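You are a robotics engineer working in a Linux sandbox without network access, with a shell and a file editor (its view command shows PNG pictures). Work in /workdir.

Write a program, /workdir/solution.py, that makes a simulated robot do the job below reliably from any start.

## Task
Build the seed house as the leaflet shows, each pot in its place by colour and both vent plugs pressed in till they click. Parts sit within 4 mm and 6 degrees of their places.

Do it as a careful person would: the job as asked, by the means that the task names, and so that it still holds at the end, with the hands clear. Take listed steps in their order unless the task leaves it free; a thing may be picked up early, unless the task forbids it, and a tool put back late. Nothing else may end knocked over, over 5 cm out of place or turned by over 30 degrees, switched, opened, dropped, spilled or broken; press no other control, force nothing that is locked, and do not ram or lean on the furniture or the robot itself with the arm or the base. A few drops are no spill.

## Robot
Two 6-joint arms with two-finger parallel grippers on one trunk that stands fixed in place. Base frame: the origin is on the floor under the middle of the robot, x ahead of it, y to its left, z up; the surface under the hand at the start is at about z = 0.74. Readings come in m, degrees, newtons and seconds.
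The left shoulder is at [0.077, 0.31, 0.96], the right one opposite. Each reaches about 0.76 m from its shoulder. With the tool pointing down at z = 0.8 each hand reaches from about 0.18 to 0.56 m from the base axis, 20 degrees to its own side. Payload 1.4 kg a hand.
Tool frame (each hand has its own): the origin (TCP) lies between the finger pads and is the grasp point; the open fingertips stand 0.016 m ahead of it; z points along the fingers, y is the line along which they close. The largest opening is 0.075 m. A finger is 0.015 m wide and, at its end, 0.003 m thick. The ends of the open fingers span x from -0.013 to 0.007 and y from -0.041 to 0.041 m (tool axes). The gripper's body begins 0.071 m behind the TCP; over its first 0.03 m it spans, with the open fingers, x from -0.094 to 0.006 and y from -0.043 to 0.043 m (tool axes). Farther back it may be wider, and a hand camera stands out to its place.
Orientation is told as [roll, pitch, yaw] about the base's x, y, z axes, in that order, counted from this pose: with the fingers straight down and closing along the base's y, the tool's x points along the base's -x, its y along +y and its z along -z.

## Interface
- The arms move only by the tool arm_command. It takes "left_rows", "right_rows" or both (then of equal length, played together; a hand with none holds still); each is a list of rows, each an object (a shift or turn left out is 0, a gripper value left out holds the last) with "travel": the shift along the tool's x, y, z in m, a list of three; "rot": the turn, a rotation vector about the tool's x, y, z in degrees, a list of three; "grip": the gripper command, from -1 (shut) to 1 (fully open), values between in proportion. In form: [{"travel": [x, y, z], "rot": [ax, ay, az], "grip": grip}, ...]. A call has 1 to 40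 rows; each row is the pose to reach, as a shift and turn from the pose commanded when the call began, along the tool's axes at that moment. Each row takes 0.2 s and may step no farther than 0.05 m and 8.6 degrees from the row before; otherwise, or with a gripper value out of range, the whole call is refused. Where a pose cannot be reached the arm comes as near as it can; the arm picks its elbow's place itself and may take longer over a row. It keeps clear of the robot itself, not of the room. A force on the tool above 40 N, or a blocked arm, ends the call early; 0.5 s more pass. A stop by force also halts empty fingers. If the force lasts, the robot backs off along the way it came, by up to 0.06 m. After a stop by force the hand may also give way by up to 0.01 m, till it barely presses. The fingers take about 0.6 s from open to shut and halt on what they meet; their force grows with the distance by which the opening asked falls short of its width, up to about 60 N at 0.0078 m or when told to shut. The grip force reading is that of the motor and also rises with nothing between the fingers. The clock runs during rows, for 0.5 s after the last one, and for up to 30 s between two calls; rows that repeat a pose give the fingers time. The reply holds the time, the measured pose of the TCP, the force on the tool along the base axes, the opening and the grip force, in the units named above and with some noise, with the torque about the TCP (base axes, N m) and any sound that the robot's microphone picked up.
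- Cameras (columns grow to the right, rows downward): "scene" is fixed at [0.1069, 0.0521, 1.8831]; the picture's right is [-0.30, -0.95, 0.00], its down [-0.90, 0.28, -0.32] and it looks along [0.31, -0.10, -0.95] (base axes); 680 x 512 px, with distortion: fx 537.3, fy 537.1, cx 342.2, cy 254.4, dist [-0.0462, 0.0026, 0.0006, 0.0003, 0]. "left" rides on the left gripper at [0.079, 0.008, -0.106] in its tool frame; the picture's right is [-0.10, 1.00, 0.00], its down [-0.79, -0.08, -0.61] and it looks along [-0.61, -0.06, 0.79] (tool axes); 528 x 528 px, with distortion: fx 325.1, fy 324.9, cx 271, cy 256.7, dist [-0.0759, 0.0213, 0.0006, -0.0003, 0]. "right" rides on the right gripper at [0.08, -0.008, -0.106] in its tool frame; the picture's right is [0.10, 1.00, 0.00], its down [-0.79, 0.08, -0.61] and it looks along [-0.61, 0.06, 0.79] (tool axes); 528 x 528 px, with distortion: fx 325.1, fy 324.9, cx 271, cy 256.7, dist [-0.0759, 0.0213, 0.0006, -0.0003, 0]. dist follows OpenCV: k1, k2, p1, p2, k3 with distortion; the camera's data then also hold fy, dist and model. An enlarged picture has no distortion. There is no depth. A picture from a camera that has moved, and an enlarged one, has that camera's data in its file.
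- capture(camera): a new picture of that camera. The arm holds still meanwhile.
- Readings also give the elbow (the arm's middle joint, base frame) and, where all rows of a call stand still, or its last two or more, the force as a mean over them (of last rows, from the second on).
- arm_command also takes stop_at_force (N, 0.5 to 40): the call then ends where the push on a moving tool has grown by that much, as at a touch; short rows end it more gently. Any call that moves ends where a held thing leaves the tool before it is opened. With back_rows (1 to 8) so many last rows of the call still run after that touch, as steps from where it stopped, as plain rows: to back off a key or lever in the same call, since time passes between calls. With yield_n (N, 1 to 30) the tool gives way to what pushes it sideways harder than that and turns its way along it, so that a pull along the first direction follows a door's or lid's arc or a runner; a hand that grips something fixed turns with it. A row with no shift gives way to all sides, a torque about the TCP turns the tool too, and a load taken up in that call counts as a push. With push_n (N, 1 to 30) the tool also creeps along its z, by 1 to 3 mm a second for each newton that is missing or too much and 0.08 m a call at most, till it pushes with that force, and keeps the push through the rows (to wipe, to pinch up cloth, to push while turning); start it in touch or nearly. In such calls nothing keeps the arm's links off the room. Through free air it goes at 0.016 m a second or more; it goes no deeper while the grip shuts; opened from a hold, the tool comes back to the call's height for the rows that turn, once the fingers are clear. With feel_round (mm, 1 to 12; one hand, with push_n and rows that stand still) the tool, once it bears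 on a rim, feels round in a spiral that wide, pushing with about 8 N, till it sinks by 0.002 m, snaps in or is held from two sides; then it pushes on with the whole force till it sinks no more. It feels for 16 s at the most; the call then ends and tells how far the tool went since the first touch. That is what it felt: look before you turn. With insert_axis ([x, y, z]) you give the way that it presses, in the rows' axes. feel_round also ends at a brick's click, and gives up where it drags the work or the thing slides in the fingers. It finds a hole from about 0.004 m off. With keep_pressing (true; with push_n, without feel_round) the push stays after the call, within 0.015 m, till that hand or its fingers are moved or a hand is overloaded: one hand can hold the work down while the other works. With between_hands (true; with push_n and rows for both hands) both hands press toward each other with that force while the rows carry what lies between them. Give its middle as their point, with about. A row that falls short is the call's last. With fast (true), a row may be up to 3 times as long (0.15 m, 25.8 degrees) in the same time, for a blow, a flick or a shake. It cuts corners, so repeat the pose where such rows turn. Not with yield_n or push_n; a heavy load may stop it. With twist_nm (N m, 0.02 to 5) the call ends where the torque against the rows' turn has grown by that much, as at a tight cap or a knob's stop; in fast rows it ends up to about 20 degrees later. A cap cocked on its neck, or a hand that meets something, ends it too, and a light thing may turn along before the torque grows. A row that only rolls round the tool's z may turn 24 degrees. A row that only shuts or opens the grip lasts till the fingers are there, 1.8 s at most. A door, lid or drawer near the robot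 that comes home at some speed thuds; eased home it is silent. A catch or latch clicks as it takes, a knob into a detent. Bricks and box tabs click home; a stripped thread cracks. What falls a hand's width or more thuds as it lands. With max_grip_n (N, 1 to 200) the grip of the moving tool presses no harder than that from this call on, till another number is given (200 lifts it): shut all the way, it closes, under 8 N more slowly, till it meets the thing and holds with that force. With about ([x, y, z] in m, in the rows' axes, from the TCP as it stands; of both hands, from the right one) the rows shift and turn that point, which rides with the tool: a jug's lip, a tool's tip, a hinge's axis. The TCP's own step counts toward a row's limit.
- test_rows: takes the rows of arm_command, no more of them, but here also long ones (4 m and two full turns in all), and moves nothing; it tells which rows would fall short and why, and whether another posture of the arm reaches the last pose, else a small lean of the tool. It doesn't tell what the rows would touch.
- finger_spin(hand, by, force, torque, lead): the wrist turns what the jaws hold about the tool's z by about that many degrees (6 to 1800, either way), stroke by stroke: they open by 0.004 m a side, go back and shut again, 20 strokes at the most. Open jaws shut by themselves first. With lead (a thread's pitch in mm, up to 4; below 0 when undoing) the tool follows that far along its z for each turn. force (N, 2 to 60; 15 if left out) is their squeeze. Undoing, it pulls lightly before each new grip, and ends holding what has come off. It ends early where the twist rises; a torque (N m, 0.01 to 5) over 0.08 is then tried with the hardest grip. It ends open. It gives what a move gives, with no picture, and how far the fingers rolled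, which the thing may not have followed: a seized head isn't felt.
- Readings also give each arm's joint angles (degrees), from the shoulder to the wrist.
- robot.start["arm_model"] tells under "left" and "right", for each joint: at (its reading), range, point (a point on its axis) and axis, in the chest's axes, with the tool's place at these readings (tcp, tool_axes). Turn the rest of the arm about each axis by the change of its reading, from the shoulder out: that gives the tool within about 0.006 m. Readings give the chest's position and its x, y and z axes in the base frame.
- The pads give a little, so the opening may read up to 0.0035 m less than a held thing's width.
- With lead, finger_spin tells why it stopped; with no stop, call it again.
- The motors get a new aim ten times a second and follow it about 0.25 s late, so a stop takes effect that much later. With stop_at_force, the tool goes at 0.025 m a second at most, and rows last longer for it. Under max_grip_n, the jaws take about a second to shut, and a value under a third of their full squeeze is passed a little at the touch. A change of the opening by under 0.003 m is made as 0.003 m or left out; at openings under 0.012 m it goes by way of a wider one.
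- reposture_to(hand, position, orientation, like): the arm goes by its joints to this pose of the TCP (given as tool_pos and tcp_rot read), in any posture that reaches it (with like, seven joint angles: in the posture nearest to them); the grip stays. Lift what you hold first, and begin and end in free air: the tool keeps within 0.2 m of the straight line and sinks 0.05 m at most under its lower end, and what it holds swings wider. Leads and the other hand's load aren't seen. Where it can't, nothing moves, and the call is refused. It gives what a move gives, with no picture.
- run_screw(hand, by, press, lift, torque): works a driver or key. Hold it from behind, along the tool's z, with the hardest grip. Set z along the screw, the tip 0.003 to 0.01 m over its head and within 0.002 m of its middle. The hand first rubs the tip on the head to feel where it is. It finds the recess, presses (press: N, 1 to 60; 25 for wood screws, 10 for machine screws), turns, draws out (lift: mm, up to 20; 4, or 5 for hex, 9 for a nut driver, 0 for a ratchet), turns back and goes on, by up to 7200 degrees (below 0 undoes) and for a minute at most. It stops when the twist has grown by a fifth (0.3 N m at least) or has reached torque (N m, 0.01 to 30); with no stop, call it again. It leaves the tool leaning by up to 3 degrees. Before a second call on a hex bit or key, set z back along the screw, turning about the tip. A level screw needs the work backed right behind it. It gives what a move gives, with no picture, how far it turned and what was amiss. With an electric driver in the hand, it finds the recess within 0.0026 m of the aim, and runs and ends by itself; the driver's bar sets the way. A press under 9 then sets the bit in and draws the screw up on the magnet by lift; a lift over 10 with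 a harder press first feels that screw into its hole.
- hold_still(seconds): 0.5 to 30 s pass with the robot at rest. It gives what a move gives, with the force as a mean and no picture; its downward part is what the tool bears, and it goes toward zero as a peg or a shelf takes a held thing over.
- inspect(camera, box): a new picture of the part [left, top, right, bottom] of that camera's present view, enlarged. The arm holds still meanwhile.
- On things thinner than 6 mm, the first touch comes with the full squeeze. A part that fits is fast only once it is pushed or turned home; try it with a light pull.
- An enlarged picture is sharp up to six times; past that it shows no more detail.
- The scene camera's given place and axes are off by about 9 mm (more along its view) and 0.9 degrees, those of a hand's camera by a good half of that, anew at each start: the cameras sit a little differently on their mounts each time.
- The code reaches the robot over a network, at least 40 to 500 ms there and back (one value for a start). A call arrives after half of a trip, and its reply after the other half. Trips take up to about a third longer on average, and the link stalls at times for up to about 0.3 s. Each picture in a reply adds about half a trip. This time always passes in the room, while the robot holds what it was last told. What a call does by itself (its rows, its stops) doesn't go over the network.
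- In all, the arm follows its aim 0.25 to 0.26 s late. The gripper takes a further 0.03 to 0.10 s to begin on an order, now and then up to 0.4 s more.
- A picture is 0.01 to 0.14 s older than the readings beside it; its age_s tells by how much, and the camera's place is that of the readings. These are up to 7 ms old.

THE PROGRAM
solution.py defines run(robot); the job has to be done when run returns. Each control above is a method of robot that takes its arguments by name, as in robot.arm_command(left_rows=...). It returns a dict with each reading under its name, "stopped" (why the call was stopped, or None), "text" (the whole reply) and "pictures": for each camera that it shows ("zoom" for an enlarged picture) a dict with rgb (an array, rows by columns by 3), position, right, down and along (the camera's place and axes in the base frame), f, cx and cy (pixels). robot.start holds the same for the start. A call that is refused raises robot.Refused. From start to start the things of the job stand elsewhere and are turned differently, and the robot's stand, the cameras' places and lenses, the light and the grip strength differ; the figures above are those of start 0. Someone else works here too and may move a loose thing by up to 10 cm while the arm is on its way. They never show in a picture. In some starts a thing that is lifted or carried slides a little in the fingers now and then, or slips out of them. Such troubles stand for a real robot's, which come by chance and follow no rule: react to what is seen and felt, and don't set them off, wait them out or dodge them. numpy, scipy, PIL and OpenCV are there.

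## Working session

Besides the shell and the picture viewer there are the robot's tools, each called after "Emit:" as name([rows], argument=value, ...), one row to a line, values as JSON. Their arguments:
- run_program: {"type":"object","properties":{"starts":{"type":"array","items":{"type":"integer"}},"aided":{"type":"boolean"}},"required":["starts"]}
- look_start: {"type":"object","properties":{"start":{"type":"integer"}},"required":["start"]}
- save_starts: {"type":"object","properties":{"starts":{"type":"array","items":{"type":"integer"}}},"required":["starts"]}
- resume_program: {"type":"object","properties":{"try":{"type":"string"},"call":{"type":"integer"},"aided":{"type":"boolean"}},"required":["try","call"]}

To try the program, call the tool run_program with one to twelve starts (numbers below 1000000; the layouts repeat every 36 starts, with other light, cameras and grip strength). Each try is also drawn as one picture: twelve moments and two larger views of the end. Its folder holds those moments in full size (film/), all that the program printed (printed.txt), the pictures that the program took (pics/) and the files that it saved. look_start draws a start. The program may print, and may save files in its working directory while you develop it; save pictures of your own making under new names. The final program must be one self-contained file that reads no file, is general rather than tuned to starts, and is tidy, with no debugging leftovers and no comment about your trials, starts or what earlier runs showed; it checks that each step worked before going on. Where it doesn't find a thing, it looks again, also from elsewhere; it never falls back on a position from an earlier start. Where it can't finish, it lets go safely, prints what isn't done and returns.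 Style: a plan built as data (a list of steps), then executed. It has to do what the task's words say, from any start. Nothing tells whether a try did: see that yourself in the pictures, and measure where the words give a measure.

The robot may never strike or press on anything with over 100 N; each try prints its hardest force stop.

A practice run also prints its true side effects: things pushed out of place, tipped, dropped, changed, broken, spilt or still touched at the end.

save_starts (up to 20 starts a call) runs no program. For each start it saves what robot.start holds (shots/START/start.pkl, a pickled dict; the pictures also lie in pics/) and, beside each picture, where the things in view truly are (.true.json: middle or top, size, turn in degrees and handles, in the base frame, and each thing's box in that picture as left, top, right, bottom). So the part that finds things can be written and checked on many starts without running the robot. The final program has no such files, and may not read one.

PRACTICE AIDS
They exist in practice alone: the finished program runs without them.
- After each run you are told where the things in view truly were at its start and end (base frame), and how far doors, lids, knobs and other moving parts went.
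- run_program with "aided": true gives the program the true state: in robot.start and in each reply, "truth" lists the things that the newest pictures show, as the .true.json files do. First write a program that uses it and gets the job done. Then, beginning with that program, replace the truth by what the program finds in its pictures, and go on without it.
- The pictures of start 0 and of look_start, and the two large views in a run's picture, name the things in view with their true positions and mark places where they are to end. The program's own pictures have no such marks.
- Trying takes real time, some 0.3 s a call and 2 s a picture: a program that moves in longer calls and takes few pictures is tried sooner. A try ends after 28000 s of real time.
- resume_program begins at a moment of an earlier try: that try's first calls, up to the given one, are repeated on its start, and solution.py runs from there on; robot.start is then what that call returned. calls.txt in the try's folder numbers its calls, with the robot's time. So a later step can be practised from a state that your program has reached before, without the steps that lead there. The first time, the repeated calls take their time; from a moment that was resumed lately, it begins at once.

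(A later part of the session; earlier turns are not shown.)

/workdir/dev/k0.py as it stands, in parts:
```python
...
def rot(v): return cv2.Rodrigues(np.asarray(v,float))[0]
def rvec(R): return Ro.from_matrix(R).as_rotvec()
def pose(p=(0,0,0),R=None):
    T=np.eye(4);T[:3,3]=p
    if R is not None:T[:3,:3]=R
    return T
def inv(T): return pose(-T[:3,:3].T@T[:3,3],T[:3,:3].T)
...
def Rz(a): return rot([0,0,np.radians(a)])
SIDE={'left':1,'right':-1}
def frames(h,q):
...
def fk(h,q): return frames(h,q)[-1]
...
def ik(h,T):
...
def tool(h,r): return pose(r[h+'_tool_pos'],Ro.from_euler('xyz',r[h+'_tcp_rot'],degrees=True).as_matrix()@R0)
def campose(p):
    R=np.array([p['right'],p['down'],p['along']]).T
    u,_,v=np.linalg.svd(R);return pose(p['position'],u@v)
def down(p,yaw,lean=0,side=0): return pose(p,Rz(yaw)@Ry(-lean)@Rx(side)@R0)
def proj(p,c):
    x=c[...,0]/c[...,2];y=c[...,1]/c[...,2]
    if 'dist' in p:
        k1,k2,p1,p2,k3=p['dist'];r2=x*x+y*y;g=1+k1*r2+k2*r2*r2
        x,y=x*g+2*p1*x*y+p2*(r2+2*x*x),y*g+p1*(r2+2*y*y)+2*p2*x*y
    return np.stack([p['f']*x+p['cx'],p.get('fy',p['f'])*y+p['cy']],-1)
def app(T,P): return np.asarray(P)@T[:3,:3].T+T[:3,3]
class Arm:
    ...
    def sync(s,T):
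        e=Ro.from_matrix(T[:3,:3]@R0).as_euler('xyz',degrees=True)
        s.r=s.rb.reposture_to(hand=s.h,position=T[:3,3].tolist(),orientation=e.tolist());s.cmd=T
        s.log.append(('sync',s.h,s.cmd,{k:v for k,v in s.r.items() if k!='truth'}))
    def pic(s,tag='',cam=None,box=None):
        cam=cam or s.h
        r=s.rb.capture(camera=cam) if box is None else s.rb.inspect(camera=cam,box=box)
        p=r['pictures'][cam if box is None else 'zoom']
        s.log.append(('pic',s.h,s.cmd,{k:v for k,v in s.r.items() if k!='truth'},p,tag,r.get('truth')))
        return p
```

View /workdir/pics/a.png

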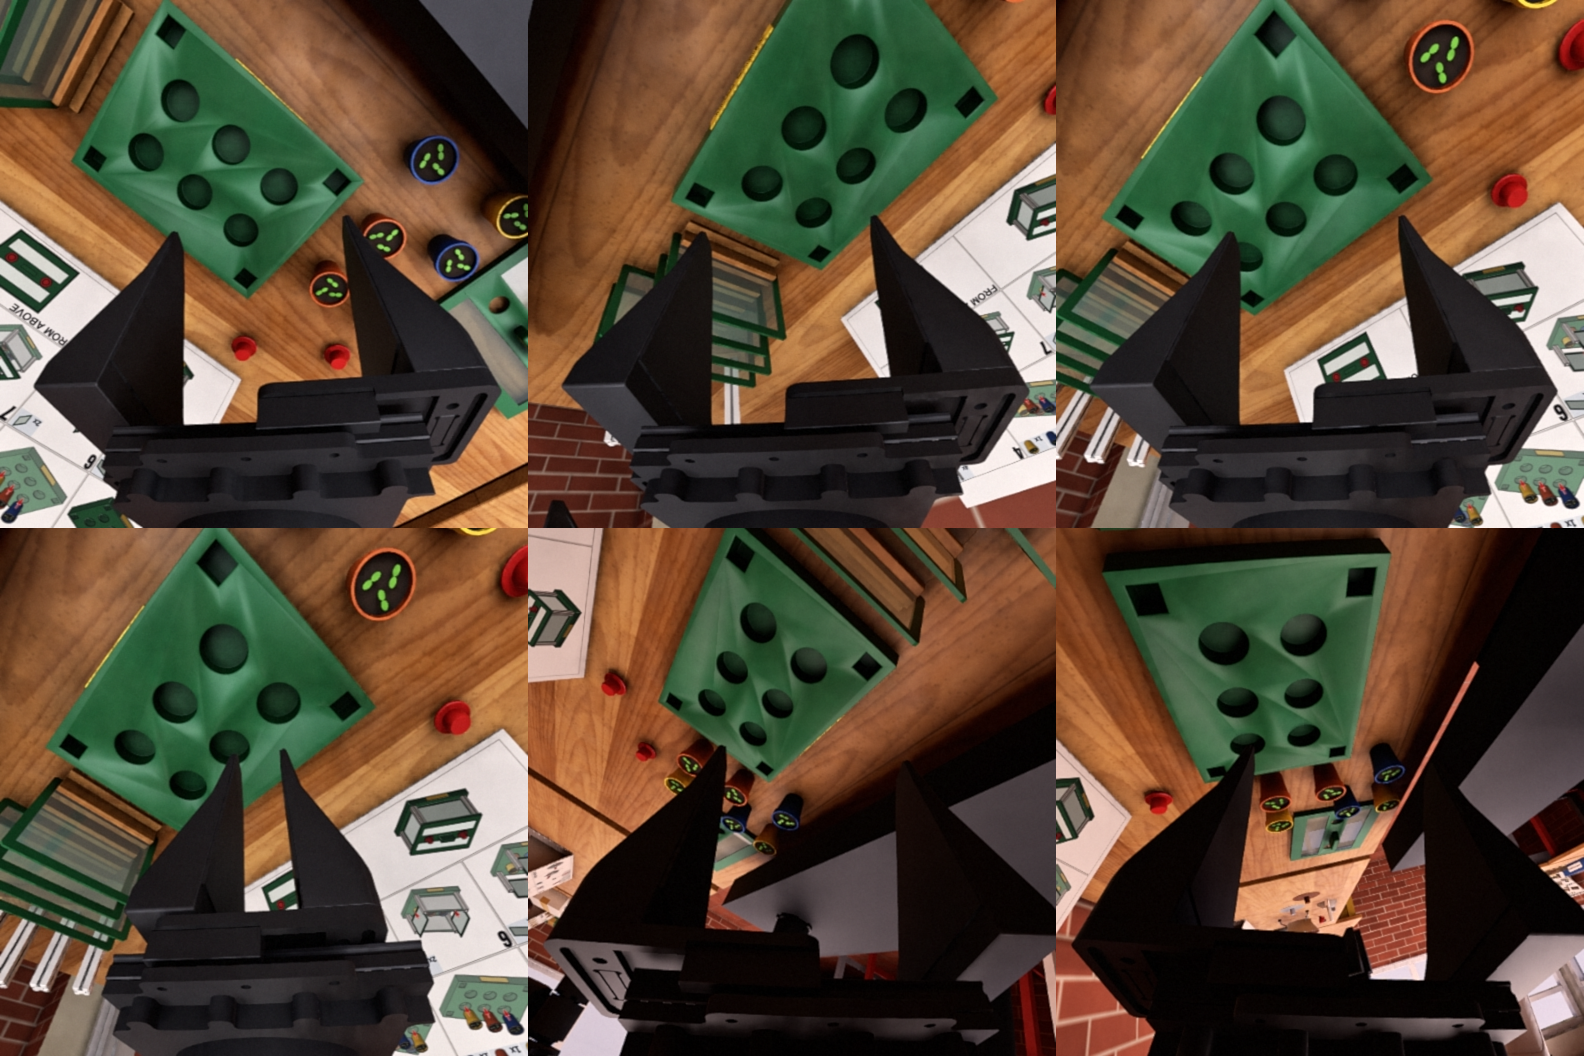

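```bash
cd /workdir; cat > dev/v0.py <<'E'
from k0 import *
from scipy.optimize import least_squares
def seg(a,b,step=.004,trim=.0015):
    a,b=np.array(a,float),np.array(b,float);L=np.linalg.norm(b-a);n=max(1,int((L-2*trim)/step)+1)
    t=trim+(L-2*trim)*(np.arange(n)+.5)/n
    return a+np.outer(t,(b-a)/L),np.tile((b-a)/L,(n,1))
def loop(V,**k):
    S=[seg(V[i],V[(i+1)%len(V)],**k) for i in range(len(V))]
    return np.vstack([s[0] for s in S]),np.vstack([s[1] for s in S])
def rect(cx,cy,a,b,z): return [(cx-a,cy-b,z),(cx+a,cy-b,z),(cx+a,cy+b,z),(cx-a,cy+b,z)]
def circ(cx,cy,r,z,n=24):
    t=np.arange(n)*2*np.pi/n
    return np.c_[cx+r*np.cos(t),cy+r*np.sin(t),np.full(n,z)],np.c_[-np.sin(t),np.cos(t),0*t]
def sample(im,uv):
    return cv2.remap(im,uv[...,0].astype(np.float32),uv[...,1].astype(np.float32),cv2.INTER_CUBIC,borderMode=cv2.BORDER_REPLICATE)
def projn(p,T,P,D):
    a=proj(p,app(T,P));b=proj(p,app(T,P+1e-4*D));t=b-a;t/=np.linalg.norm(t,axis=1)[:,None]
    return a,np.c_[-t[:,1],t[:,0]]
def measure(p,T,P,D,rng,im=None):
    im=p['rgb'].astype(np.float32) if im is None else im
    uv,n=projn(p,T,P,D);s=np.arange(-rng-1,rng+1.01,.5)
    t=np.c_[n[:,1],-n[:,0]]
    pr=sum(sample(im,uv[:,None]+s[None,:,None]*n[:,None]+k*t[:,None]) for k in(-1,0,1))/3
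    g=np.linalg.norm(pr[:,3:]-pr[:,:-3],axis=-1);s=(s[3:]+s[:-3])/2
    k=np.argmax((g*np.exp(-.5*(s/rng)**2))[:,1:-1],1)+1;i=np.arange(len(P))
    for _ in range(2): k=np.clip(k+np.argmax(np.c_[g[i,k-1],g[i,k],g[i,k+1]],1)-1,1,len(s)-2)
    a,b,c=g[i,k-1],g[i,k],g[i,k+1];off=s[k]+.5*np.clip(.5*(a-c)/np.minimum(a-2*b+c,-1e-6),-1,1)
    h,w=im.shape[:2];ok=(uv[:,0]>3)&(uv[:,0]<w-4)&(uv[:,1]>3)&(uv[:,1]<h-4)&(b>6)
    return uv+off[:,None]*n,n,ok,b
def delta(x): return pose(x[:3],rot(x[3:6]))
def fit(p,T,P,D,rngs=(8,5,3,2,2),mask=None):
    for rg in rngs:
        m,n,ok,g=measure(p,T,P,D,rg)
        if mask is not None: ok&=sample(mask,m[None])[0]<.5
        f=lambda x:((proj(p,app(T@delta(x),P[ok]))-m[ok])*n[ok]).sum(1)
        r=least_squares(f,np.zeros(6),loss='cauchy',f_scale=rg/6,x_scale=[.001]*3+[.01]*3);T=T@delta(r.x)
    return T,m,n,ok,r.fun
def coarse(p,T,P,D,R=50,rots=(-6,-3,0,3,6)):
    im=cv2.GaussianBlur(p['rgb'].astype(np.float32),(0,0),2)
    gx,gy=cv2.Sobel(im,-1,1,0),cv2.Sobel(im,-1,0,1);h,w=im.shape[:2]
    G=np.array([np.sqrt(np.minimum(np.linalg.norm(gx*np.cos(a)+gy*np.sin(a),axis=-1),80)) for a in np.arange(8)*np.pi/8]);G-=G.mean(0)
    G=np.pad(G,((0,0),(R+1,R+1),(R+1,R+1)));best=(-1,)
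    for a in rots:
      for sc in (.96,1,1.04):
        T1=T.copy();c=T[:3,3];T1[:3,:3]=rot(c/np.linalg.norm(c)*np.radians(a))@T[:3,:3];T1[:3,3]*=sc
        uv,n=projn(p,T1,P,D);k=np.round(np.arctan2(n[:,1],n[:,0])/(np.pi/8)).astype(int)%8
        S=0
        for (u,v),kk in zip(np.round(uv).astype(int),k):
            if 0<=u<w and 0<=v<h: S=S+G[kk,v+1:v+2*R+2:2,u+1:u+2*R+2:2]
        j=np.unravel_index(np.argmax(S),S.shape)
        if S[j]>best[0]: best=(S[j],T1,uv+[2*j[1]-R,2*j[0]-R],n)
    _,T1,m,n=best;ok=(m>0).all(1)&(m<[w,h]).all(1)
    r=least_squares(lambda x:(proj(p,app(pose(R=rot(x))@T1,P[ok]))-m[ok]).ravel(),np.zeros(3))
    return pose(R=rot(r.x))@T1
def draw(p,T,P,im=None,s=2,col=(255,0,255)):
    if im is None: im=cv2.resize(p['rgb'],None,fx=s,fy=s,interpolation=cv2.INTER_CUBIC)
    for u,v in proj(p,app(T,P)): cv2.circle(im,(int(((u+.5)*s-.5)*16),int(((v+.5)*s-.5)*16)),16,col,-1,cv2.LINE_AA,4)
    return im
def basemodel(d):
    a,b,hx,hy,r,sx,sy,s=d
    S=[loop(rect(0,0,a,b,0),step=.006)]+[circ(i*hx,j*hy,r,0) for i in(-1,0,1) for j in(-1,1)]
    for i in(-1,1):
        for j in(-1,1):
            P,D=loop(rect(0,0,.011,.011,0));S.append((P*s/.011+[i*sx,j*sy,0],D))
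    return np.vstack([x[0] for x in S]),np.vstack([x[1] for x in S])
def loadpic(path):
    import json
    p=json.load(open(path+'.json'));p={k:np.array(v) if isinstance(v,list) else v for k,v in p.items()}
    p['rgb']=cv2.imread(path+'.png')[...,::-1].copy();return p
E
cat > dev/t1.py <<'E'
from v0 import *
p=loadpic('runs/004_start0/pics/003_zoom')
K=np.array([[p['f'],0,p['cx']],[0,p['f'],p['cy']],[0,0,1]])
obj=np.array([[.125,-.095,0],[.125,.095,0],[-.125,.095,0],[-.125,-.095,0]])
uv=np.array([[337,16],[94,173],[314,485],[566,314.]])
_,r,t=cv2.solvePnP(obj,uv,K,None);T=pose(t.ravel(),rot(r.ravel()))
print(campose(p)@T)
H=cv2.getPerspectiveTransform(uv.astype('f'),obj[:,:2].astype('f'))
print(cv2.perspectiveTransform(np.array([[[311,138],[228,192],[369,214],[285,270],[428,294],[343,351],[281,138],[342,138],[333,33],[308,51],[330,77],[354,60]]],'f'),H)[0])
d=np.array([.125,.095,.056,.029,.018,.105,.075,.011])
for it in range(4):
    P,D=basemodel(d);T,m,n,ok,res=fit(p,T,P,D,(6,4,3))
    def f(x):
        P,_=basemodel(np.r_[d[0],x[6:]]) ;return ((proj(p,app(T@delta(x),P[ok]))-m[ok])*n[ok]).sum(1) if len(P)==len(ok) else np.ones(ok.sum())*99
    r=least_squares(f,np.r_[np.zeros(6),d[1:]],loss='cauchy',f_scale=.5,x_scale=.001);T=T@delta(r.x);d[1:]=r.x[6:];print(d*1000,np.median(abs(r.fun)))
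cv2.imwrite('pics/a.png',draw(p,T,basemodel(d)[0],s=1.5)[...,::-1])
E
python3 dev/t1.py
```

```text
[[ 0.9525 -0.3044 -0.006   0.5031]
 [ 0.3044  0.9525  0.0062 -0.0237]
 [ 0.0039 -0.0077  1.      0.7519]
 [ 0.      0.      0.      1.    ]]
[[ 0.064  -0.0325]
 [ 0.0641  0.0318]
 [-0.0001 -0.0331]
 [-0.0004  0.0316]
 [-0.0651 -0.0327]
 [-0.0651  0.032 ]
 [ 0.0752 -0.0168]
 [ 0.0524 -0.0487]
 [ 0.1165 -0.086 ]
 [ 0.1154 -0.0654]
 [ 0.092  -0.0666]
 [ 0.0928 -0.0861]]
[125.      95.0117  56.7128  30.1747  18.1812 105.1069  75.2947  10.6526] 0.29274392576247044
[125.      95.0457  57.2441  31.27    19.0689 105.1186  75.3329  10.6559] 0.23256282911019374
[125.      95.0478  57.5099  32.0929  19.6892 105.1322  75.3374  10.6533] 0.21362390127019484
[125.      95.0493  57.8531  32.114   19.7244 105.1379  75.3402  10.652 ] 0.21156354110980657
```

View /workdir/pics/a.png

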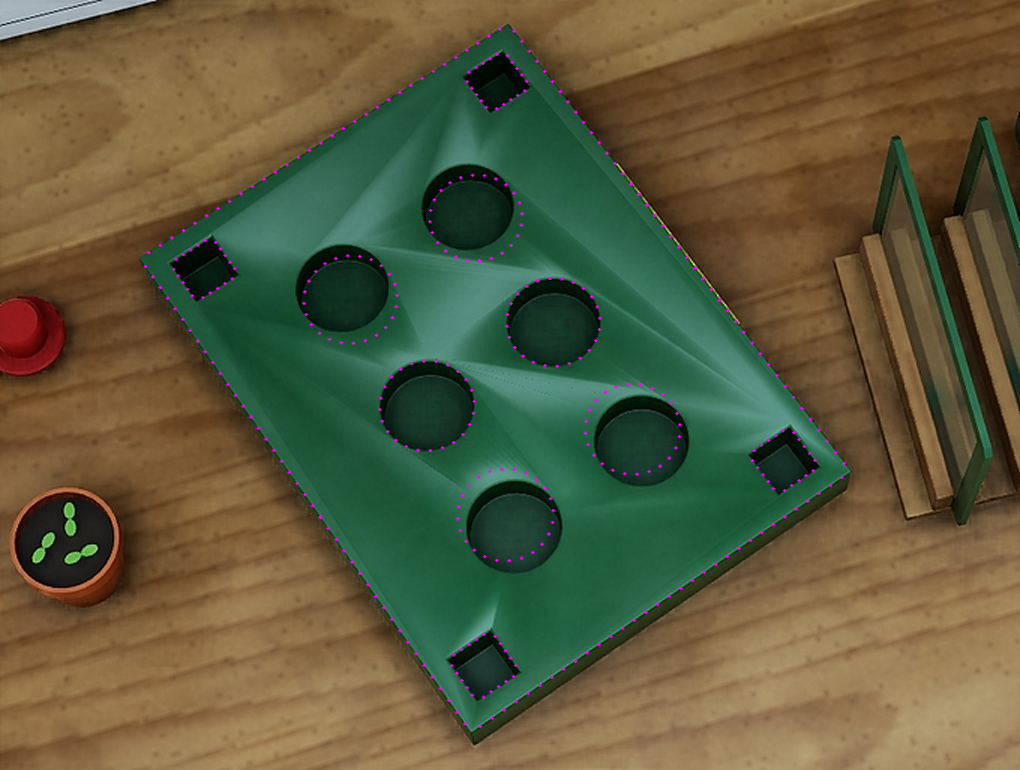

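```bash
cd /workdir; cat > dev/t2.py <<'E'
from v0 import *
d=np.array([.125,.095,.064,.032,.0196,.105,.075,.0106]);P,D=basemodel(d)
out={}
for s in (12,4,29):
    L=pickle.load(open(f'runs/005_start{s}/log.pkl','rb'))
    for h in SIDE:
        V=[l for l in L if l[0]=='pic' and l[1]==h and l[5]=='view']
        st=np.array([l[4]['rgb'] for l in V]).astype('f').std(0).mean(-1)
        mask=cv2.dilate(cv2.morphologyEx((st<12).astype('u1'),cv2.MORPH_OPEN,np.ones((3,3))),np.ones((9,9))).astype('f')
        mask[:200]=0
        B=[t for l in V for t in l[6] if t['name']=='seed house base'][0]
        TB=pose(np.array(B['centre'])+[0,0,.014],Rz(B['yaw']))@pose((0,.001,0))
        rec=[]
        for l in V:
            p=l[4];T0=inv(campose(p))@TB
            T=coarse(p,T0,P[::2],D[::2]);T,m,n,ok,res=fit(p,T,P,D,mask=mask)
            C=TB@inv(T);E=inv(campose(p))@C
            mount=inv(tool(h,l[3]))@campose(p)
            Et=mount@E@inv(mount)
            if s==12: print(s,h,ik(h,tool(h,l[3])).round(0),ok.sum(),np.median(abs(res)).round(2),(Et[:3,3]*1000).round(1),np.degrees(rvec(Et[:3,:3])).round(2),(mount[:3,3]*1000).round(1))
            rec.append(dict(q=ik(h,tool(h,l[3])),qc=ik(h,l[2]),T=T,m=m[ok],n=n[ok],P=P[ok],p={k:v for k,v in p.items() if k!='rgb'},mount=mount,med=np.median(abs(res))))
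        out[s,h]=(TB,rec)
pickle.dump(out,open('dev/fits.pkl','wb'))
print([[round(r['med'],2).item() for r in v[1]] for v in out.values()])
E
python3 dev/t2.py
```

```text
12 left [-28.  19.  86.  77. -17. -77.] 364 0.16 [ 3.2  6.2 -1.2] [ 0.75 -2.25  3.33] [  80.3    7.3 -106.1]
12 left [-51.  25.  81.  70.  12.   4.] 352 0.21 [-0.2  4.9 -5.4] [-2.13 -0.42  2.63] [  79.1    7.9 -106.3]
12 left [-58.  27.  87.  55.  22. -11.] 300 0.24 [ 0.8  4.7 -5.9] [-1.79 -1.14  2.74] [  79.     7.6 -106. ]
12 left [-55.  30.  75.  70.   7. -11.] 325 0.22 [ 0.9  2.8 -3.6] [-2.   -1.24  3.08] [  79.     7.6 -106.3]
12 left [-40.  28.  76.  66.  -4.  80.] 357 0.16 [-3.1  6.5 -6.5] [-1.32  2.61  3.35] [  79.3    8.4 -106.2]
12 left [-52.  42.  59.  78.  15. -91.] 301 0.21 [ 4.5  4.7 -4.2] [ 1.29 -1.86  2.64] [  80.     7.3 -106.1]
12 left [-38.  23.  90.  54.  -6.  -8.] 321 0.21 [ 2.3  3.3 -3.3] [-2.03 -0.83  3.32] [  78.9    7.9 -106.1]
12 left [-22.  24.  87.  73. -25.  61.] 333 0.19 [ 1.7  6.  -2.4] [-1.86  1.58  3.61] [  79.     8.3 -106.5]
12 left [-50.  26.  80.  67.   5. -61.] 360 0.21 [ 4.7  4.8 -2.6] [-0.15 -2.26  3.06] [  78.4    7.5 -106.2]
12 left [-52.  33.  72.  69.   4.  59.] 314 0.15 [-1.6  6.9 -5.7] [-1.83  2.02  2.86] [  79.7    8.4 -106.2]
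12 left [-28.  26.  83.  74. -12. -86.] 314 0.13 [ 4.7  6.3 -1.3] [ 0.99 -2.09  3.36] [  79.6    7.5 -106.1]
12 left [-50.  35.  69.  75.   8. -26.] 338 0.2 [ 1.4  3.8 -3.5] [-1.45 -1.72  2.71] [  79.3    7.2 -106. ]
12 left [-68.  36.  72.  71.  23.  35.] 300 0.16 [-1.5  7.4 -6.3] [-2.12  1.06  2.5 ] [  79.1    8.5 -106. ]
12 left [-39.  38.  68.  78.  -8. -76.] 352 0.17 [ 4.   4.9 -1. ] [ 0.76 -2.31  3.22] [  80.3    6.8 -106.2]
12 left [-36.  34.  73.  74.  -0.  -2.] 341 0.2 [ 1.4  3.  -4.2] [-2.06 -0.78  3.03] [  78.8    7.5 -106. ]
12 right [ 71.  23.  86.  73. -25. -36.] 356 0.15 [-5.2 -7.9  4.9] [ 1.26  1.36 -0.49] [  79.4   -7.8 -106.9]
12 right [ 29.   6. 109.  53.  11.  49.] 365 0.19 [-1.3 -6.8  6.5] [ 1.   -0.8  -0.87] [  79.3   -8.  -107. ]
12 right [ 33. -12. 116.  58.  11. -86.] 363 0.18 [-2.  -6.3  3.8] [ 0.35  1.82 -0.56] [  79.4   -7.8 -107. ]
12 right [43. 30. 83. 61. -8. 15.] 269 0.19 [-2.8 -7.5  5.7] [ 1.39  0.04 -0.45] [  78.6   -7.6 -106.9]
12 right [ 71.  19. 109.  48. -24. -77.] 289 0.15 [-1.8 -7.8  5.6] [ 0.07  2.   -0.62] [  80.2   -7.7 -106.7]
12 right [ 75.  14.  97.  63. -30. -70.] 365 0.13 [-3.2 -8.2  5.3] [ 0.28  1.94 -0.73] [  80.1   -7.7 -107.1]
12 right [47. 38. 58. 81. -5.  9.] 324 0.15 [-3.4 -5.   6.1] [ 1.63  0.06 -0.75] [  79.5   -8.3 -107. ]
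12 right [50. 22. 86. 62. -9. 38.] 337 0.17 [-2.6 -7.3  6.9] [ 1.19 -0.35 -0.66] [  79.5   -8.  -106.8]
12 right [ 36.  29.  71.  77.   7. -41.] 355 0.17 [-3.4 -5.4  4.7] [ 1.51  1.34 -0.72] [  79.3   -8.4 -107. ]
12 right [ 32.   3.  97.  74.  14. -95.] 326 0.14 [-3.8 -6.5  4.6] [ 0.02  2.06 -0.81] [  79.8   -7.8 -106.9]
12 right [ 46.  39.  69.  71. -11.  86.] 295 0.2 [-3.2 -6.7  7. ] [ 0.05 -0.91 -0.44] [  79.3   -7.9 -107.1]
12 right [ 25.  24.  85.  76.  27. -60.] 349 0.22 [-2.3 -7.5  6.2] [ 1.22  1.46 -0.9 ] [  79.4   -7.6 -106.8]
12 right [ 24.  33.  75.  76.  21. -23.] 362 0.21 [-2.6 -6.   5.8] [ 1.58  0.61 -0.85] [  79.4   -7.8 -106.7]
12 right [32. 20. 79. 74. 18. -4.] 347 0.19 [-2.1 -7.3  5.8] [ 1.62  0.51 -0.51] [  79.5   -8.1 -106.8]
12 right [36. 32. 74. 74.  0.  1.] 333 0.17 [-2.9 -7.1  5.3] [ 1.51  0.32 -0.37] [  79.3   -7.4 -107.1]
12 right [36. 33. 74. 73.  0.  1.] 335 0.17 [-3.2 -6.3  5.5] [ 1.55  0.37 -0.44] [  79.3   -7.7 -107. ]
12 right [36. 33. 74. 74.  0.  1.] 333 0.17 [-3.1 -6.5  5.4] [ 1.55  0.32 -0.4 ] [  79.5   -8.2 -106.9]
12 right [36. 33. 74. 73.  0.  1.] 333 0.16 [-3.4 -6.   5.7] [ 1.54  0.28 -0.45] [  79.5   -7.9 -107.1]
[[0.16, 0.21, 0.24, 0.22, 0.16, 0.21, 0.21, 0.19, 0.21, 0.15, 0.13, 0.2, 0.16, 0.17, 0.2], [0.15, 0.19, 0.18, 0.19, 0.15, 0.13, 0.15, 0.17, 0.17, 0.14, 0.2, 0.22, 0.21, 0.19, 0.17, 0.17, 0.17, 0.16], [0.12, 0.14, 0.14, 0.14, 0.15, 0.15, 0.17, 0.16, 0.16, 0.19, 0.13, 0.13, 0.1, 0.18, 0.14], [0.26, 0.3, 0.28, 0.28, 0.22, 0.32, 0.28, 0.31, 0.24, 0.18, 0.25, 0.22, 0.31, 0.26, 0.22, 0.25, 0.25, 0.26], [0.16, 0.22, 0.19, 0.19, 0.18, 0.18, 0.23, 0.23, 0.23, 0.2, 0.2, 0.16, 0.17, 0.17, 0.22], [0.14, 0.15, 0.12, 0.15, 0.15, 0.13, 0.17, 0.12, 0.12, 0.14, 0.17, 0.14, 0.13, 0.12, 0.15, 0.15, 0.15, 0.15]]
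```

```bash
cd /workdir; cat > dev/t3.py <<'E'
from v0 import *
out=pickle.load(open('dev/fits.pkl','rb'))
def grav(h,q):
    F=frames(h,q);ms=[(1,F[1],(0,0,.13),1.4),(2,F[2],(.12,0,.05),1.0),(3,F[3],(.05,0,0),.45),(4,F[4],(0,0,0),.4),(5,F[5],(.08,0,0),.7)]
    ax=[2,1,1,1,2,0];t=np.zeros(6)
    for j in range(6):
        for k,T,c,m in ms:
            if k>=j: t[j]+=F[j][:3,ax[j]]@np.cross(app(T,c)-F[j][:3,3],[0,0,-9.81*m])
    return t
for mode in (['off'],['off','sag'],['off','sag','bl'],['off','sag','bl','gain']):
  print(mode)
  for (s,h),(TB,rec) in out.items():
    M=np.mean([r['mount'] for r in rec],0);u,_,v=np.linalg.svd(M[:3,:3]);M[:3,:3]=u@v
    Q=[ik(h,campose(r['p'])@inv(M)) for r in rec];G=[grav(h,q) for q in Q];q0=np.mean(Q,0)
    def errs(x):
        B=TB@pose((x[12],x[13],0),rot([0,0,x[14]]));Mt=M@delta(x[6:12]);E=[]
        for r,q,g in zip(rec,Q,G):
            qq=q+x[:6]
            if 'sag' in mode: qq=qq+x[15:21]*g
            if 'bl' in mode: qq=qq+x[21:27]*np.tanh((q-r['qc'])/.2)
            if 'gain' in mode: qq=qq+x[27:33]*(q-q0)/57
            E.append(inv(B)@fk(h,qq)@Mt@r['T'])
        return np.array([np.r_[e[:3,3]*1000,np.degrees(rvec(e[:3,:3]))] for e in E])
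    sg=np.r_[[3]*6,[.005]*3,[.01]*3,.0004,.0004,.006,[1]*6,[.5]*6,[1]*6]
    r=least_squares(lambda x:np.r_[(errs(x)/[.3,.3,.3,.1,.1,.1]).ravel(),x/sg],np.zeros(33),x_scale=sg);x=r.x
    print(s,h[0],'rms',np.sqrt((errs(x)**2).mean(0)).round(2),'off',x[:6].round(1),'mnt',(x[6:9]*1000).round(1),np.degrees(x[9:12]).round(1),*([ 'sag',x[16:20].round(2)] if 'sag' in mode else []),*(['bl',x[21:27].round(2)] if mode[-1]=='bl' else []),*(['gain',x[27:33].round(2)] if mode[-1]=='gain' else []))
print(np.array(G).round(1)[:5])
E
python3 dev/t3.py
```

```text
['off']
12 l rms [0.9  0.92 0.68 0.22 0.22 0.14] off [-1.  -0.5  0.9 -1.4  2.   3. ] mnt [ 3.5  0.7 -5.3] [ 0.2 -0.1 -0.1]
12 r rms [0.85 0.78 0.73 0.18 0.2  0.14] off [ 0.2 -0.1  0.6 -0.6 -1.2 -1.2] mnt [-4.8  0.5  4.7] [ 0.5 -0.2 -0.1]
4 l rms [0.58 0.74 0.67 0.21 0.17 0.16] off [-0.4 -0.6  1.  -2.1 -1.1  3.5] mnt [-5.2  1.6 -4.8] [-0.1 -0.1  0.3]
4 r rms [0.81 0.93 1.12 0.26 0.24 0.18] off [ 1.2 -0.   0.5 -2.9 -1.6  3.3] mnt [ 3.8 -1.2  7.7] [-0.5 -0.3 -0.2]
29 l rms [1.14 0.92 1.08 0.3  0.32 0.19] off [-0.3 -0.7  1.6 -2.4  0.3 -1.1] mnt [ 1.6 -2.   0.6] [-0.4  0.4  0.2]
29 r rms [0.92 0.68 1.1  0.24 0.25 0.18] off [ 0.6 -0.5  1.7 -3.1 -0.1 -0.4] mnt [ 0.2  9.  -2.6] [-0.2  0.  -0. ]
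['off', 'sag']
12 l rms [0.7  0.59 0.5  0.17 0.17 0.14] off [-1.1 -2.5 -2.1 -1.3  2.2  2.6] mnt [ 3.9  0.2 -3.8] [ 0.3 -0.1 -0.1] sag [0.17 0.61 0.26 0.16]
12 r rms [0.67 0.64 0.73 0.17 0.19 0.14] off [ 0.3 -0.4  2.6 -0.4 -1.2 -1.2] mnt [-5.  -0.3  5.7] [ 0.5 -0.2 -0. ] sag [ 0.03 -0.44  1.1   0.17]
4 l rms [0.57 0.69 0.43 0.2  0.16 0.16] off [-0.5 -2.1 -0.1 -2.1 -1.   3.4] mnt [-5.1  0.9 -3.8] [-0.1 -0.1  0.2] sag [0.14 0.25 0.19 0.53]
4 r rms [0.92 0.88 0.72 0.2  0.23 0.18] off [ 1.4 -3.7  2.  -3.4 -1.8  3.6] mnt [ 3.5 -1.9 10.5] [-0.4 -0.3 -0.2] sag [0.22 0.06 0.22 1.57]
29 l rms [0.96 0.8  0.87 0.27 0.25 0.19] off [-0.5 -3.5 -0.8 -2.5  0.5 -1.3] mnt [ 2.1 -2.4  1.7] [-0.4  0.4  0.1] sag [ 0.26  0.55 -0.03  0.47]
29 r rms [0.82 0.7  0.88 0.29 0.24 0.18] off [ 0.6 -2.   2.5 -3.3 -0.2 -0.2] mnt [-0.2  9.1 -2.1] [-0.2  0.   0. ] sag [ 0.11 -0.04  0.45  0.18]
['off', 'sag', 'bl']
12 l rms [0.32 0.5  0.41 0.14 0.15 0.1 ] off [-1.2 -2.  -3.  -1.1  2.2  2.4] mnt [ 4.3  0.1 -3.9] [ 0.3 -0.1 -0.1] sag [ 0.14  0.72 -0.07 -0.19] bl [ 0.13 -0.09 -0.03  0.08  0.08  0.05]
12 r rms [0.41 0.46 0.66 0.17 0.17 0.11] off [ 0.3 -0.1  1.2 -0.4 -1.2 -1.2] mnt [-4.8 -0.   4.7] [ 0.5 -0.2 -0. ] sag [ 0.02 -0.21  0.82  0.33] bl [ 0.16  0.06  0.05  0.1   0.01 -0.  ]
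4 l rms [0.26 0.58 0.47 0.19 0.16 0.06] off [-0.5 -1.9 -1.3 -2.2 -1.   3.4] mnt [-5.1  1.7 -5.1] [-0.1 -0.1  0.2] sag [ 0.14  0.47 -0.01  0.5 ] bl [ 0.17 -0.01  0.03 -0.    0.07  0.04]
4 r rms [0.69 0.62 0.63 0.23 0.18 0.09] off [ 1.3 -3.3  3.1 -3.6 -1.8  3.5] mnt [ 3.5 -0.9  9.7] [-0.4 -0.3 -0.2] sag [ 0.19 -0.14  0.36  1.12] bl [ 0.2  -0.04 -0.03 -0.04  0.13  0.01]
29 l rms [0.84 0.43 0.82 0.26 0.23 0.12] off [-0.5 -3.  -2.3 -2.4  0.5 -1.3] mnt [ 2.1 -2.3  1.1] [-0.4  0.4  0.1] sag [ 0.23  0.8  -0.3   0.44] bl [ 0.15 -0.06  0.02  0.05  0.04  0.01]
29 r rms [0.64 0.48 0.8  0.26 0.23 0.09] off [ 0.6 -2.   1.3 -3.4 -0.1 -0.5] mnt [-0.1  9.9 -3.2] [-0.2 -0.  -0. ] sag [0.13 0.2  0.25 0.37] bl [ 0.19  0.02 -0.02 -0.04 -0.01  0.06]
['off', 'sag', 'bl', 'gain']
12 l rms [0.32 0.47 0.41 0.14 0.14 0.09] off [-1.2 -3.1 -1.7 -1.4  2.3  2.4] mnt [ 4.4  0.7 -4.6] [ 0.3 -0.1 -0.1] sag [0.25 0.52 0.17 0.11] gain [-0.01 -1.   -0.2   0.24  0.24  0.05]
12 r rms [0.4  0.45 0.66 0.17 0.17 0.12] off [ 0.3 -1.1  1.9 -0.5 -1.2 -1.2] mnt [-4.9  0.2  4.4] [ 0.5 -0.2 -0. ] sag [ 0.14 -0.33  0.93  0.1 ] gain [-0.07 -0.98 -0.04  0.07 -0.12  0.04]
4 l rms [0.27 0.44 0.5  0.15 0.15 0.08] off [-0.5 -2.8  0.4 -2.4 -1.   3.4] mnt [-5.2  1.7 -5.1] [-0.1 -0.2  0.2] sag [0.21 0.22 0.08 0.02] gain [ 0.37 -1.34 -0.84 -0.62  0.02  0.11]
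4 r rms [0.49 0.55 0.66 0.24 0.18 0.14] off [ 1.3 -4.   5.5 -3.7 -1.7  3.3] mnt [ 3.7 -1.3 10.4] [-0.4 -0.3 -0.2] sag [ 0.2  -0.46  0.37  0.03] gain [ 0.6  -0.54 -0.64 -0.81 -0.41 -0.07]
29 l rms [0.51 0.5  0.84 0.22 0.19 0.14] off [-0.5 -4.2  0.  -2.9  0.6 -1.3] mnt [ 2.4 -1.6  0.3] [-0.4  0.3  0.1] sag [ 0.32  0.49  0.23 -0.05] gain [ 0.51 -1.69 -0.79  0.2   0.22  0.21]
29 r rms [0.63 0.49 0.77 0.27 0.24 0.09] off [ 0.6 -2.5  2.  -3.6 -0.1 -0.5] mnt [ 0.  10.1 -3.6] [-0.2 -0.  -0. ] sag [ 0.18  0.1   0.55 -0.28] gain [ 0.06 -0.29  0.12  0.46 -0.28  0.02]
[[ 0.   8.7  5.4  0.3  0.1 -0. ]
 [ 0.   9.4  5.1  0.  -0.1  0. ]
 [ 0.   7.5  5.1  0.  -0.2 -0. ]
 [ 0.  10.1  5.  -0.1  0.1 -0. ]
 [ 0.  10.2  5.3  0.2  0.2 -0. ]]
```

```bash
cd /workdir; cat > dev/e2.py <<'E'
def run(robot):
    log=[];A={h:Arm(robot,h,log) for h in SIDE};p=robot.start['pictures']['scene']
    def zoom(P,tag,half=57):
        u,v=proj(p,app(inv(campose(p)),P));u=float(np.clip(u,half,679-half));v=float(np.clip(v,half*.75,511-half*.75))
        A['left'].pic(tag,'scene',[u-half,v-half*.75,u+half,v+half*.75])
    for h in SIDE:
        zoom(np.array(robot.start[h+'_tool_pos'])+[.02,0,.05],'grip'+h,90)
        A[h].pic('tips',h,[150,180,400,330])
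    for h in SIDE: A[h].sync(down((.2,.55*SIDE[h],.97),40*SIDE[h]))
    T=robot.start['truth'];g=lambda n:[np.array(t['centre']) for t in T if t['name']==n]
    zoom(g('seed house base')[0],'base',90);zoom(g('seed house roof')[0],'roof',75)
    zoom(np.mean(g('corner post'),0),'post',75);zoom(np.mean(g('long pane')+g('short pane'),0),'pane',90)
    zoom(g('seedling pot')[1]+[.05,.04,0],'pot',57)
    pickle.dump(log,open('log.pkl','wb'))
E
cat dev/k0.py dev/e2.py > solution.py
```

```text
(no output)
```

Emit:
run_program(starts=[7,5], aided=true)

```text
start 7: the program ran to its end; ended at 7 s after 11 calls; force stops 0; side effects: none; picture: runs/006_start7/film.png
truly, at the start (base frame, m): seed house base middle [0.431, -0.055, 0.754], turned -94.0 degrees; seedling pot middle [0.281, -0.023, 0.763], turned -51.0 degrees; seedling pot middle [0.426, 0.122, 0.763], turned -54.0 degrees; seedling pot middle [0.221, 0.137, 0.763], turned 135.0 degrees; seedling pot middle [0.4, 0.238, 0.763], turned 42.0 degrees; seedling pot middle [0.322, 0.219, 0.763], turned 4.0 degrees; seedling pot middle [0.305, 0.146, 0.763], turned 115.0 degrees; corner post middle [0.394, -0.433, 0.808], turned -73.0 degrees; corner post middle [0.444, -0.418, 0.808], turned -73.0 degrees; corner post middle [0.344, -0.449, 0.808], turned -73.0 degrees; corner post middle [0.295, -0.464, 0.808], turned -73.0 degrees; long pane middle [0.45, -0.342, 0.796], turned 3.0 degrees; long pane middle [0.448, -0.306, 0.796], turned 3.0 degrees; short pane middle [0.446, -0.27, 0.796], turned 3.0 degrees; short pane middle [0.444, -0.234, 0.796], turned 3.0 degrees; seed house roof middle [0.374, 0.447, 0.758], turned 70.0 degrees
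truly, at the end (base frame, m): seed house base middle [0.431, -0.055, 0.754], turned -94.0 degrees; seedling pot middle [0.281, -0.023, 0.763], turned -51.0 degrees; seedling pot middle [0.426, 0.122, 0.763], turned -54.0 degrees; seedling pot middle [0.221, 0.137, 0.763], turned 135.0 degrees; seedling pot middle [0.4, 0.238, 0.763], turned 42.0 degrees; seedling pot middle [0.322, 0.219, 0.763], turned 4.0 degrees; seedling pot middle [0.305, 0.146, 0.763], turned 115.0 degrees; corner post middle [0.394, -0.433, 0.808], turned -73.0 degrees; corner post middle [0.444, -0.418, 0.808], turned -73.0 degrees; corner post middle [0.344, -0.449, 0.808], turned -73.0 degrees; corner post middle [0.295, -0.464, 0.808], turned -73.0 degrees; long pane middle [0.45, -0.342, 0.796], turned 3.0 degrees; long pane middle [0.448, -0.306, 0.796], turned 3.0 degrees; short pane middle [0.446, -0.27, 0.796], turned 3.0 degrees; short pane middle [0.444, -0.234, 0.796], turned 3.0 degrees; seed house roof middle [0.374, 0.447, 0.758], turned 70.0 degrees

start 5: the program ran to its end; ended at 4 s after 11 calls; force stops 0; side effects: none; picture: runs/006_start5/film.png
truly, at the start (base frame, m): seed house base middle [0.464, 0.0, 0.754], turned -90.0 degrees; seedling pot middle [0.284, 0.194, 0.763], turned -158.0 degrees; seedling pot middle [0.484, 0.191, 0.763], turned -81.0 degrees; seedling pot middle [0.285, 0.299, 0.763], turned -54.0 degrees; seedling pot middle [0.507, 0.287, 0.763], turned -63.0 degrees; seedling pot middle [0.377, 0.259, 0.763], turned 87.0 degrees; seedling pot middle [0.288, 0.1, 0.763], turned 172.0 degrees; corner post middle [0.507, -0.41, 0.808], turned -86.0 degrees; corner post middle [0.558, -0.406, 0.808], turned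 -86.0 degrees; corner post middle [0.455, -0.413, 0.808], turned -86.0 degrees; corner post middle [0.403, -0.417, 0.808], turned -86.0 degrees; long pane middle [0.386, -0.297, 0.796], turned -5.0 degrees; long pane middle [0.389, -0.261, 0.796], turned -5.0 degrees; short pane middle [0.392, -0.225, 0.796], turned -5.0 degrees; short pane middle [0.394, -0.189, 0.796], turned -5.0 degrees; seed house roof middle [0.487, 0.447, 0.758], turned 14.0 degrees
truly, at the end (base frame, m): seed house base middle [0.464, 0.0, 0.754], turned -90.0 degrees; seedling pot middle [0.284, 0.194, 0.763], turned -158.0 degrees; seedling pot middle [0.484, 0.191, 0.763], turned -81.0 degrees; seedling pot middle [0.285, 0.299, 0.763], turned -54.0 degrees; seedling pot middle [0.507, 0.287, 0.763], turned -63.0 degrees; seedling pot middle [0.377, 0.259, 0.763], turned 87.0 degrees; seedling pot middle [0.288, 0.1, 0.763], turned 172.0 degrees; corner post middle [0.507, -0.41, 0.808], turned -86.0 degrees; corner post middle [0.558, -0.406, 0.808], turned -86.0 degrees; corner post middle [0.455, -0.413, 0.808], turned -86.0 degrees; corner post middle [0.403, -0.417, 0.808], turned -86.0 degrees; long pane middle [0.386, -0.297, 0.796], turned -5.0 degrees; long pane middle [0.389, -0.261, 0.796], turned -5.0 degrees; short pane middle [0.392, -0.225, 0.796], turned -5.0 degrees; short pane middle [0.394, -0.189, 0.796], turned -5.0 degrees; seed house roof middle [0.487, 0.447, 0.758], turned 14.0 degrees
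```

```bash
cd /workdir; python3 - <<'E'
import sys;sys.path.insert(0,'dev')
from k0 import *
def P(s): return [l[4]['rgb'] for l in pickle.load(open(f'runs/006_start{s}/log.pkl','rb')) if l[0]=='pic']
a,b=P(7),P(5);print([x.shape for x in a])
def grid(ims,n):
    o=np.zeros((-(-len(ims)//n)*515,n*680,3),'u1')
    for i,m in enumerate(ims): m=m[:515,:680];o[i//n*515:i//n*515+m.shape[0],i%n*680:i%n*680+m.shape[1]]=m
    return o[...,::-1]
br=lambda m:(255*(m/255)**.5).astype('u1')
cv2.imwrite('pics/a.png',grid([br(a[0]),br(a[2]),br(b[0]),br(b[1])],2))
cv2.imwrite('pics/b.png',grid([a[4],a[6],a[7],a[8],b[5],b[8]],3))
E
```

```text
[(513, 680, 3), (528, 528, 3), (513, 680, 3), (528, 528, 3), (513, 680, 3), (513, 680, 3), (513, 680, 3), (513, 680, 3), (513, 680, 3)]
```

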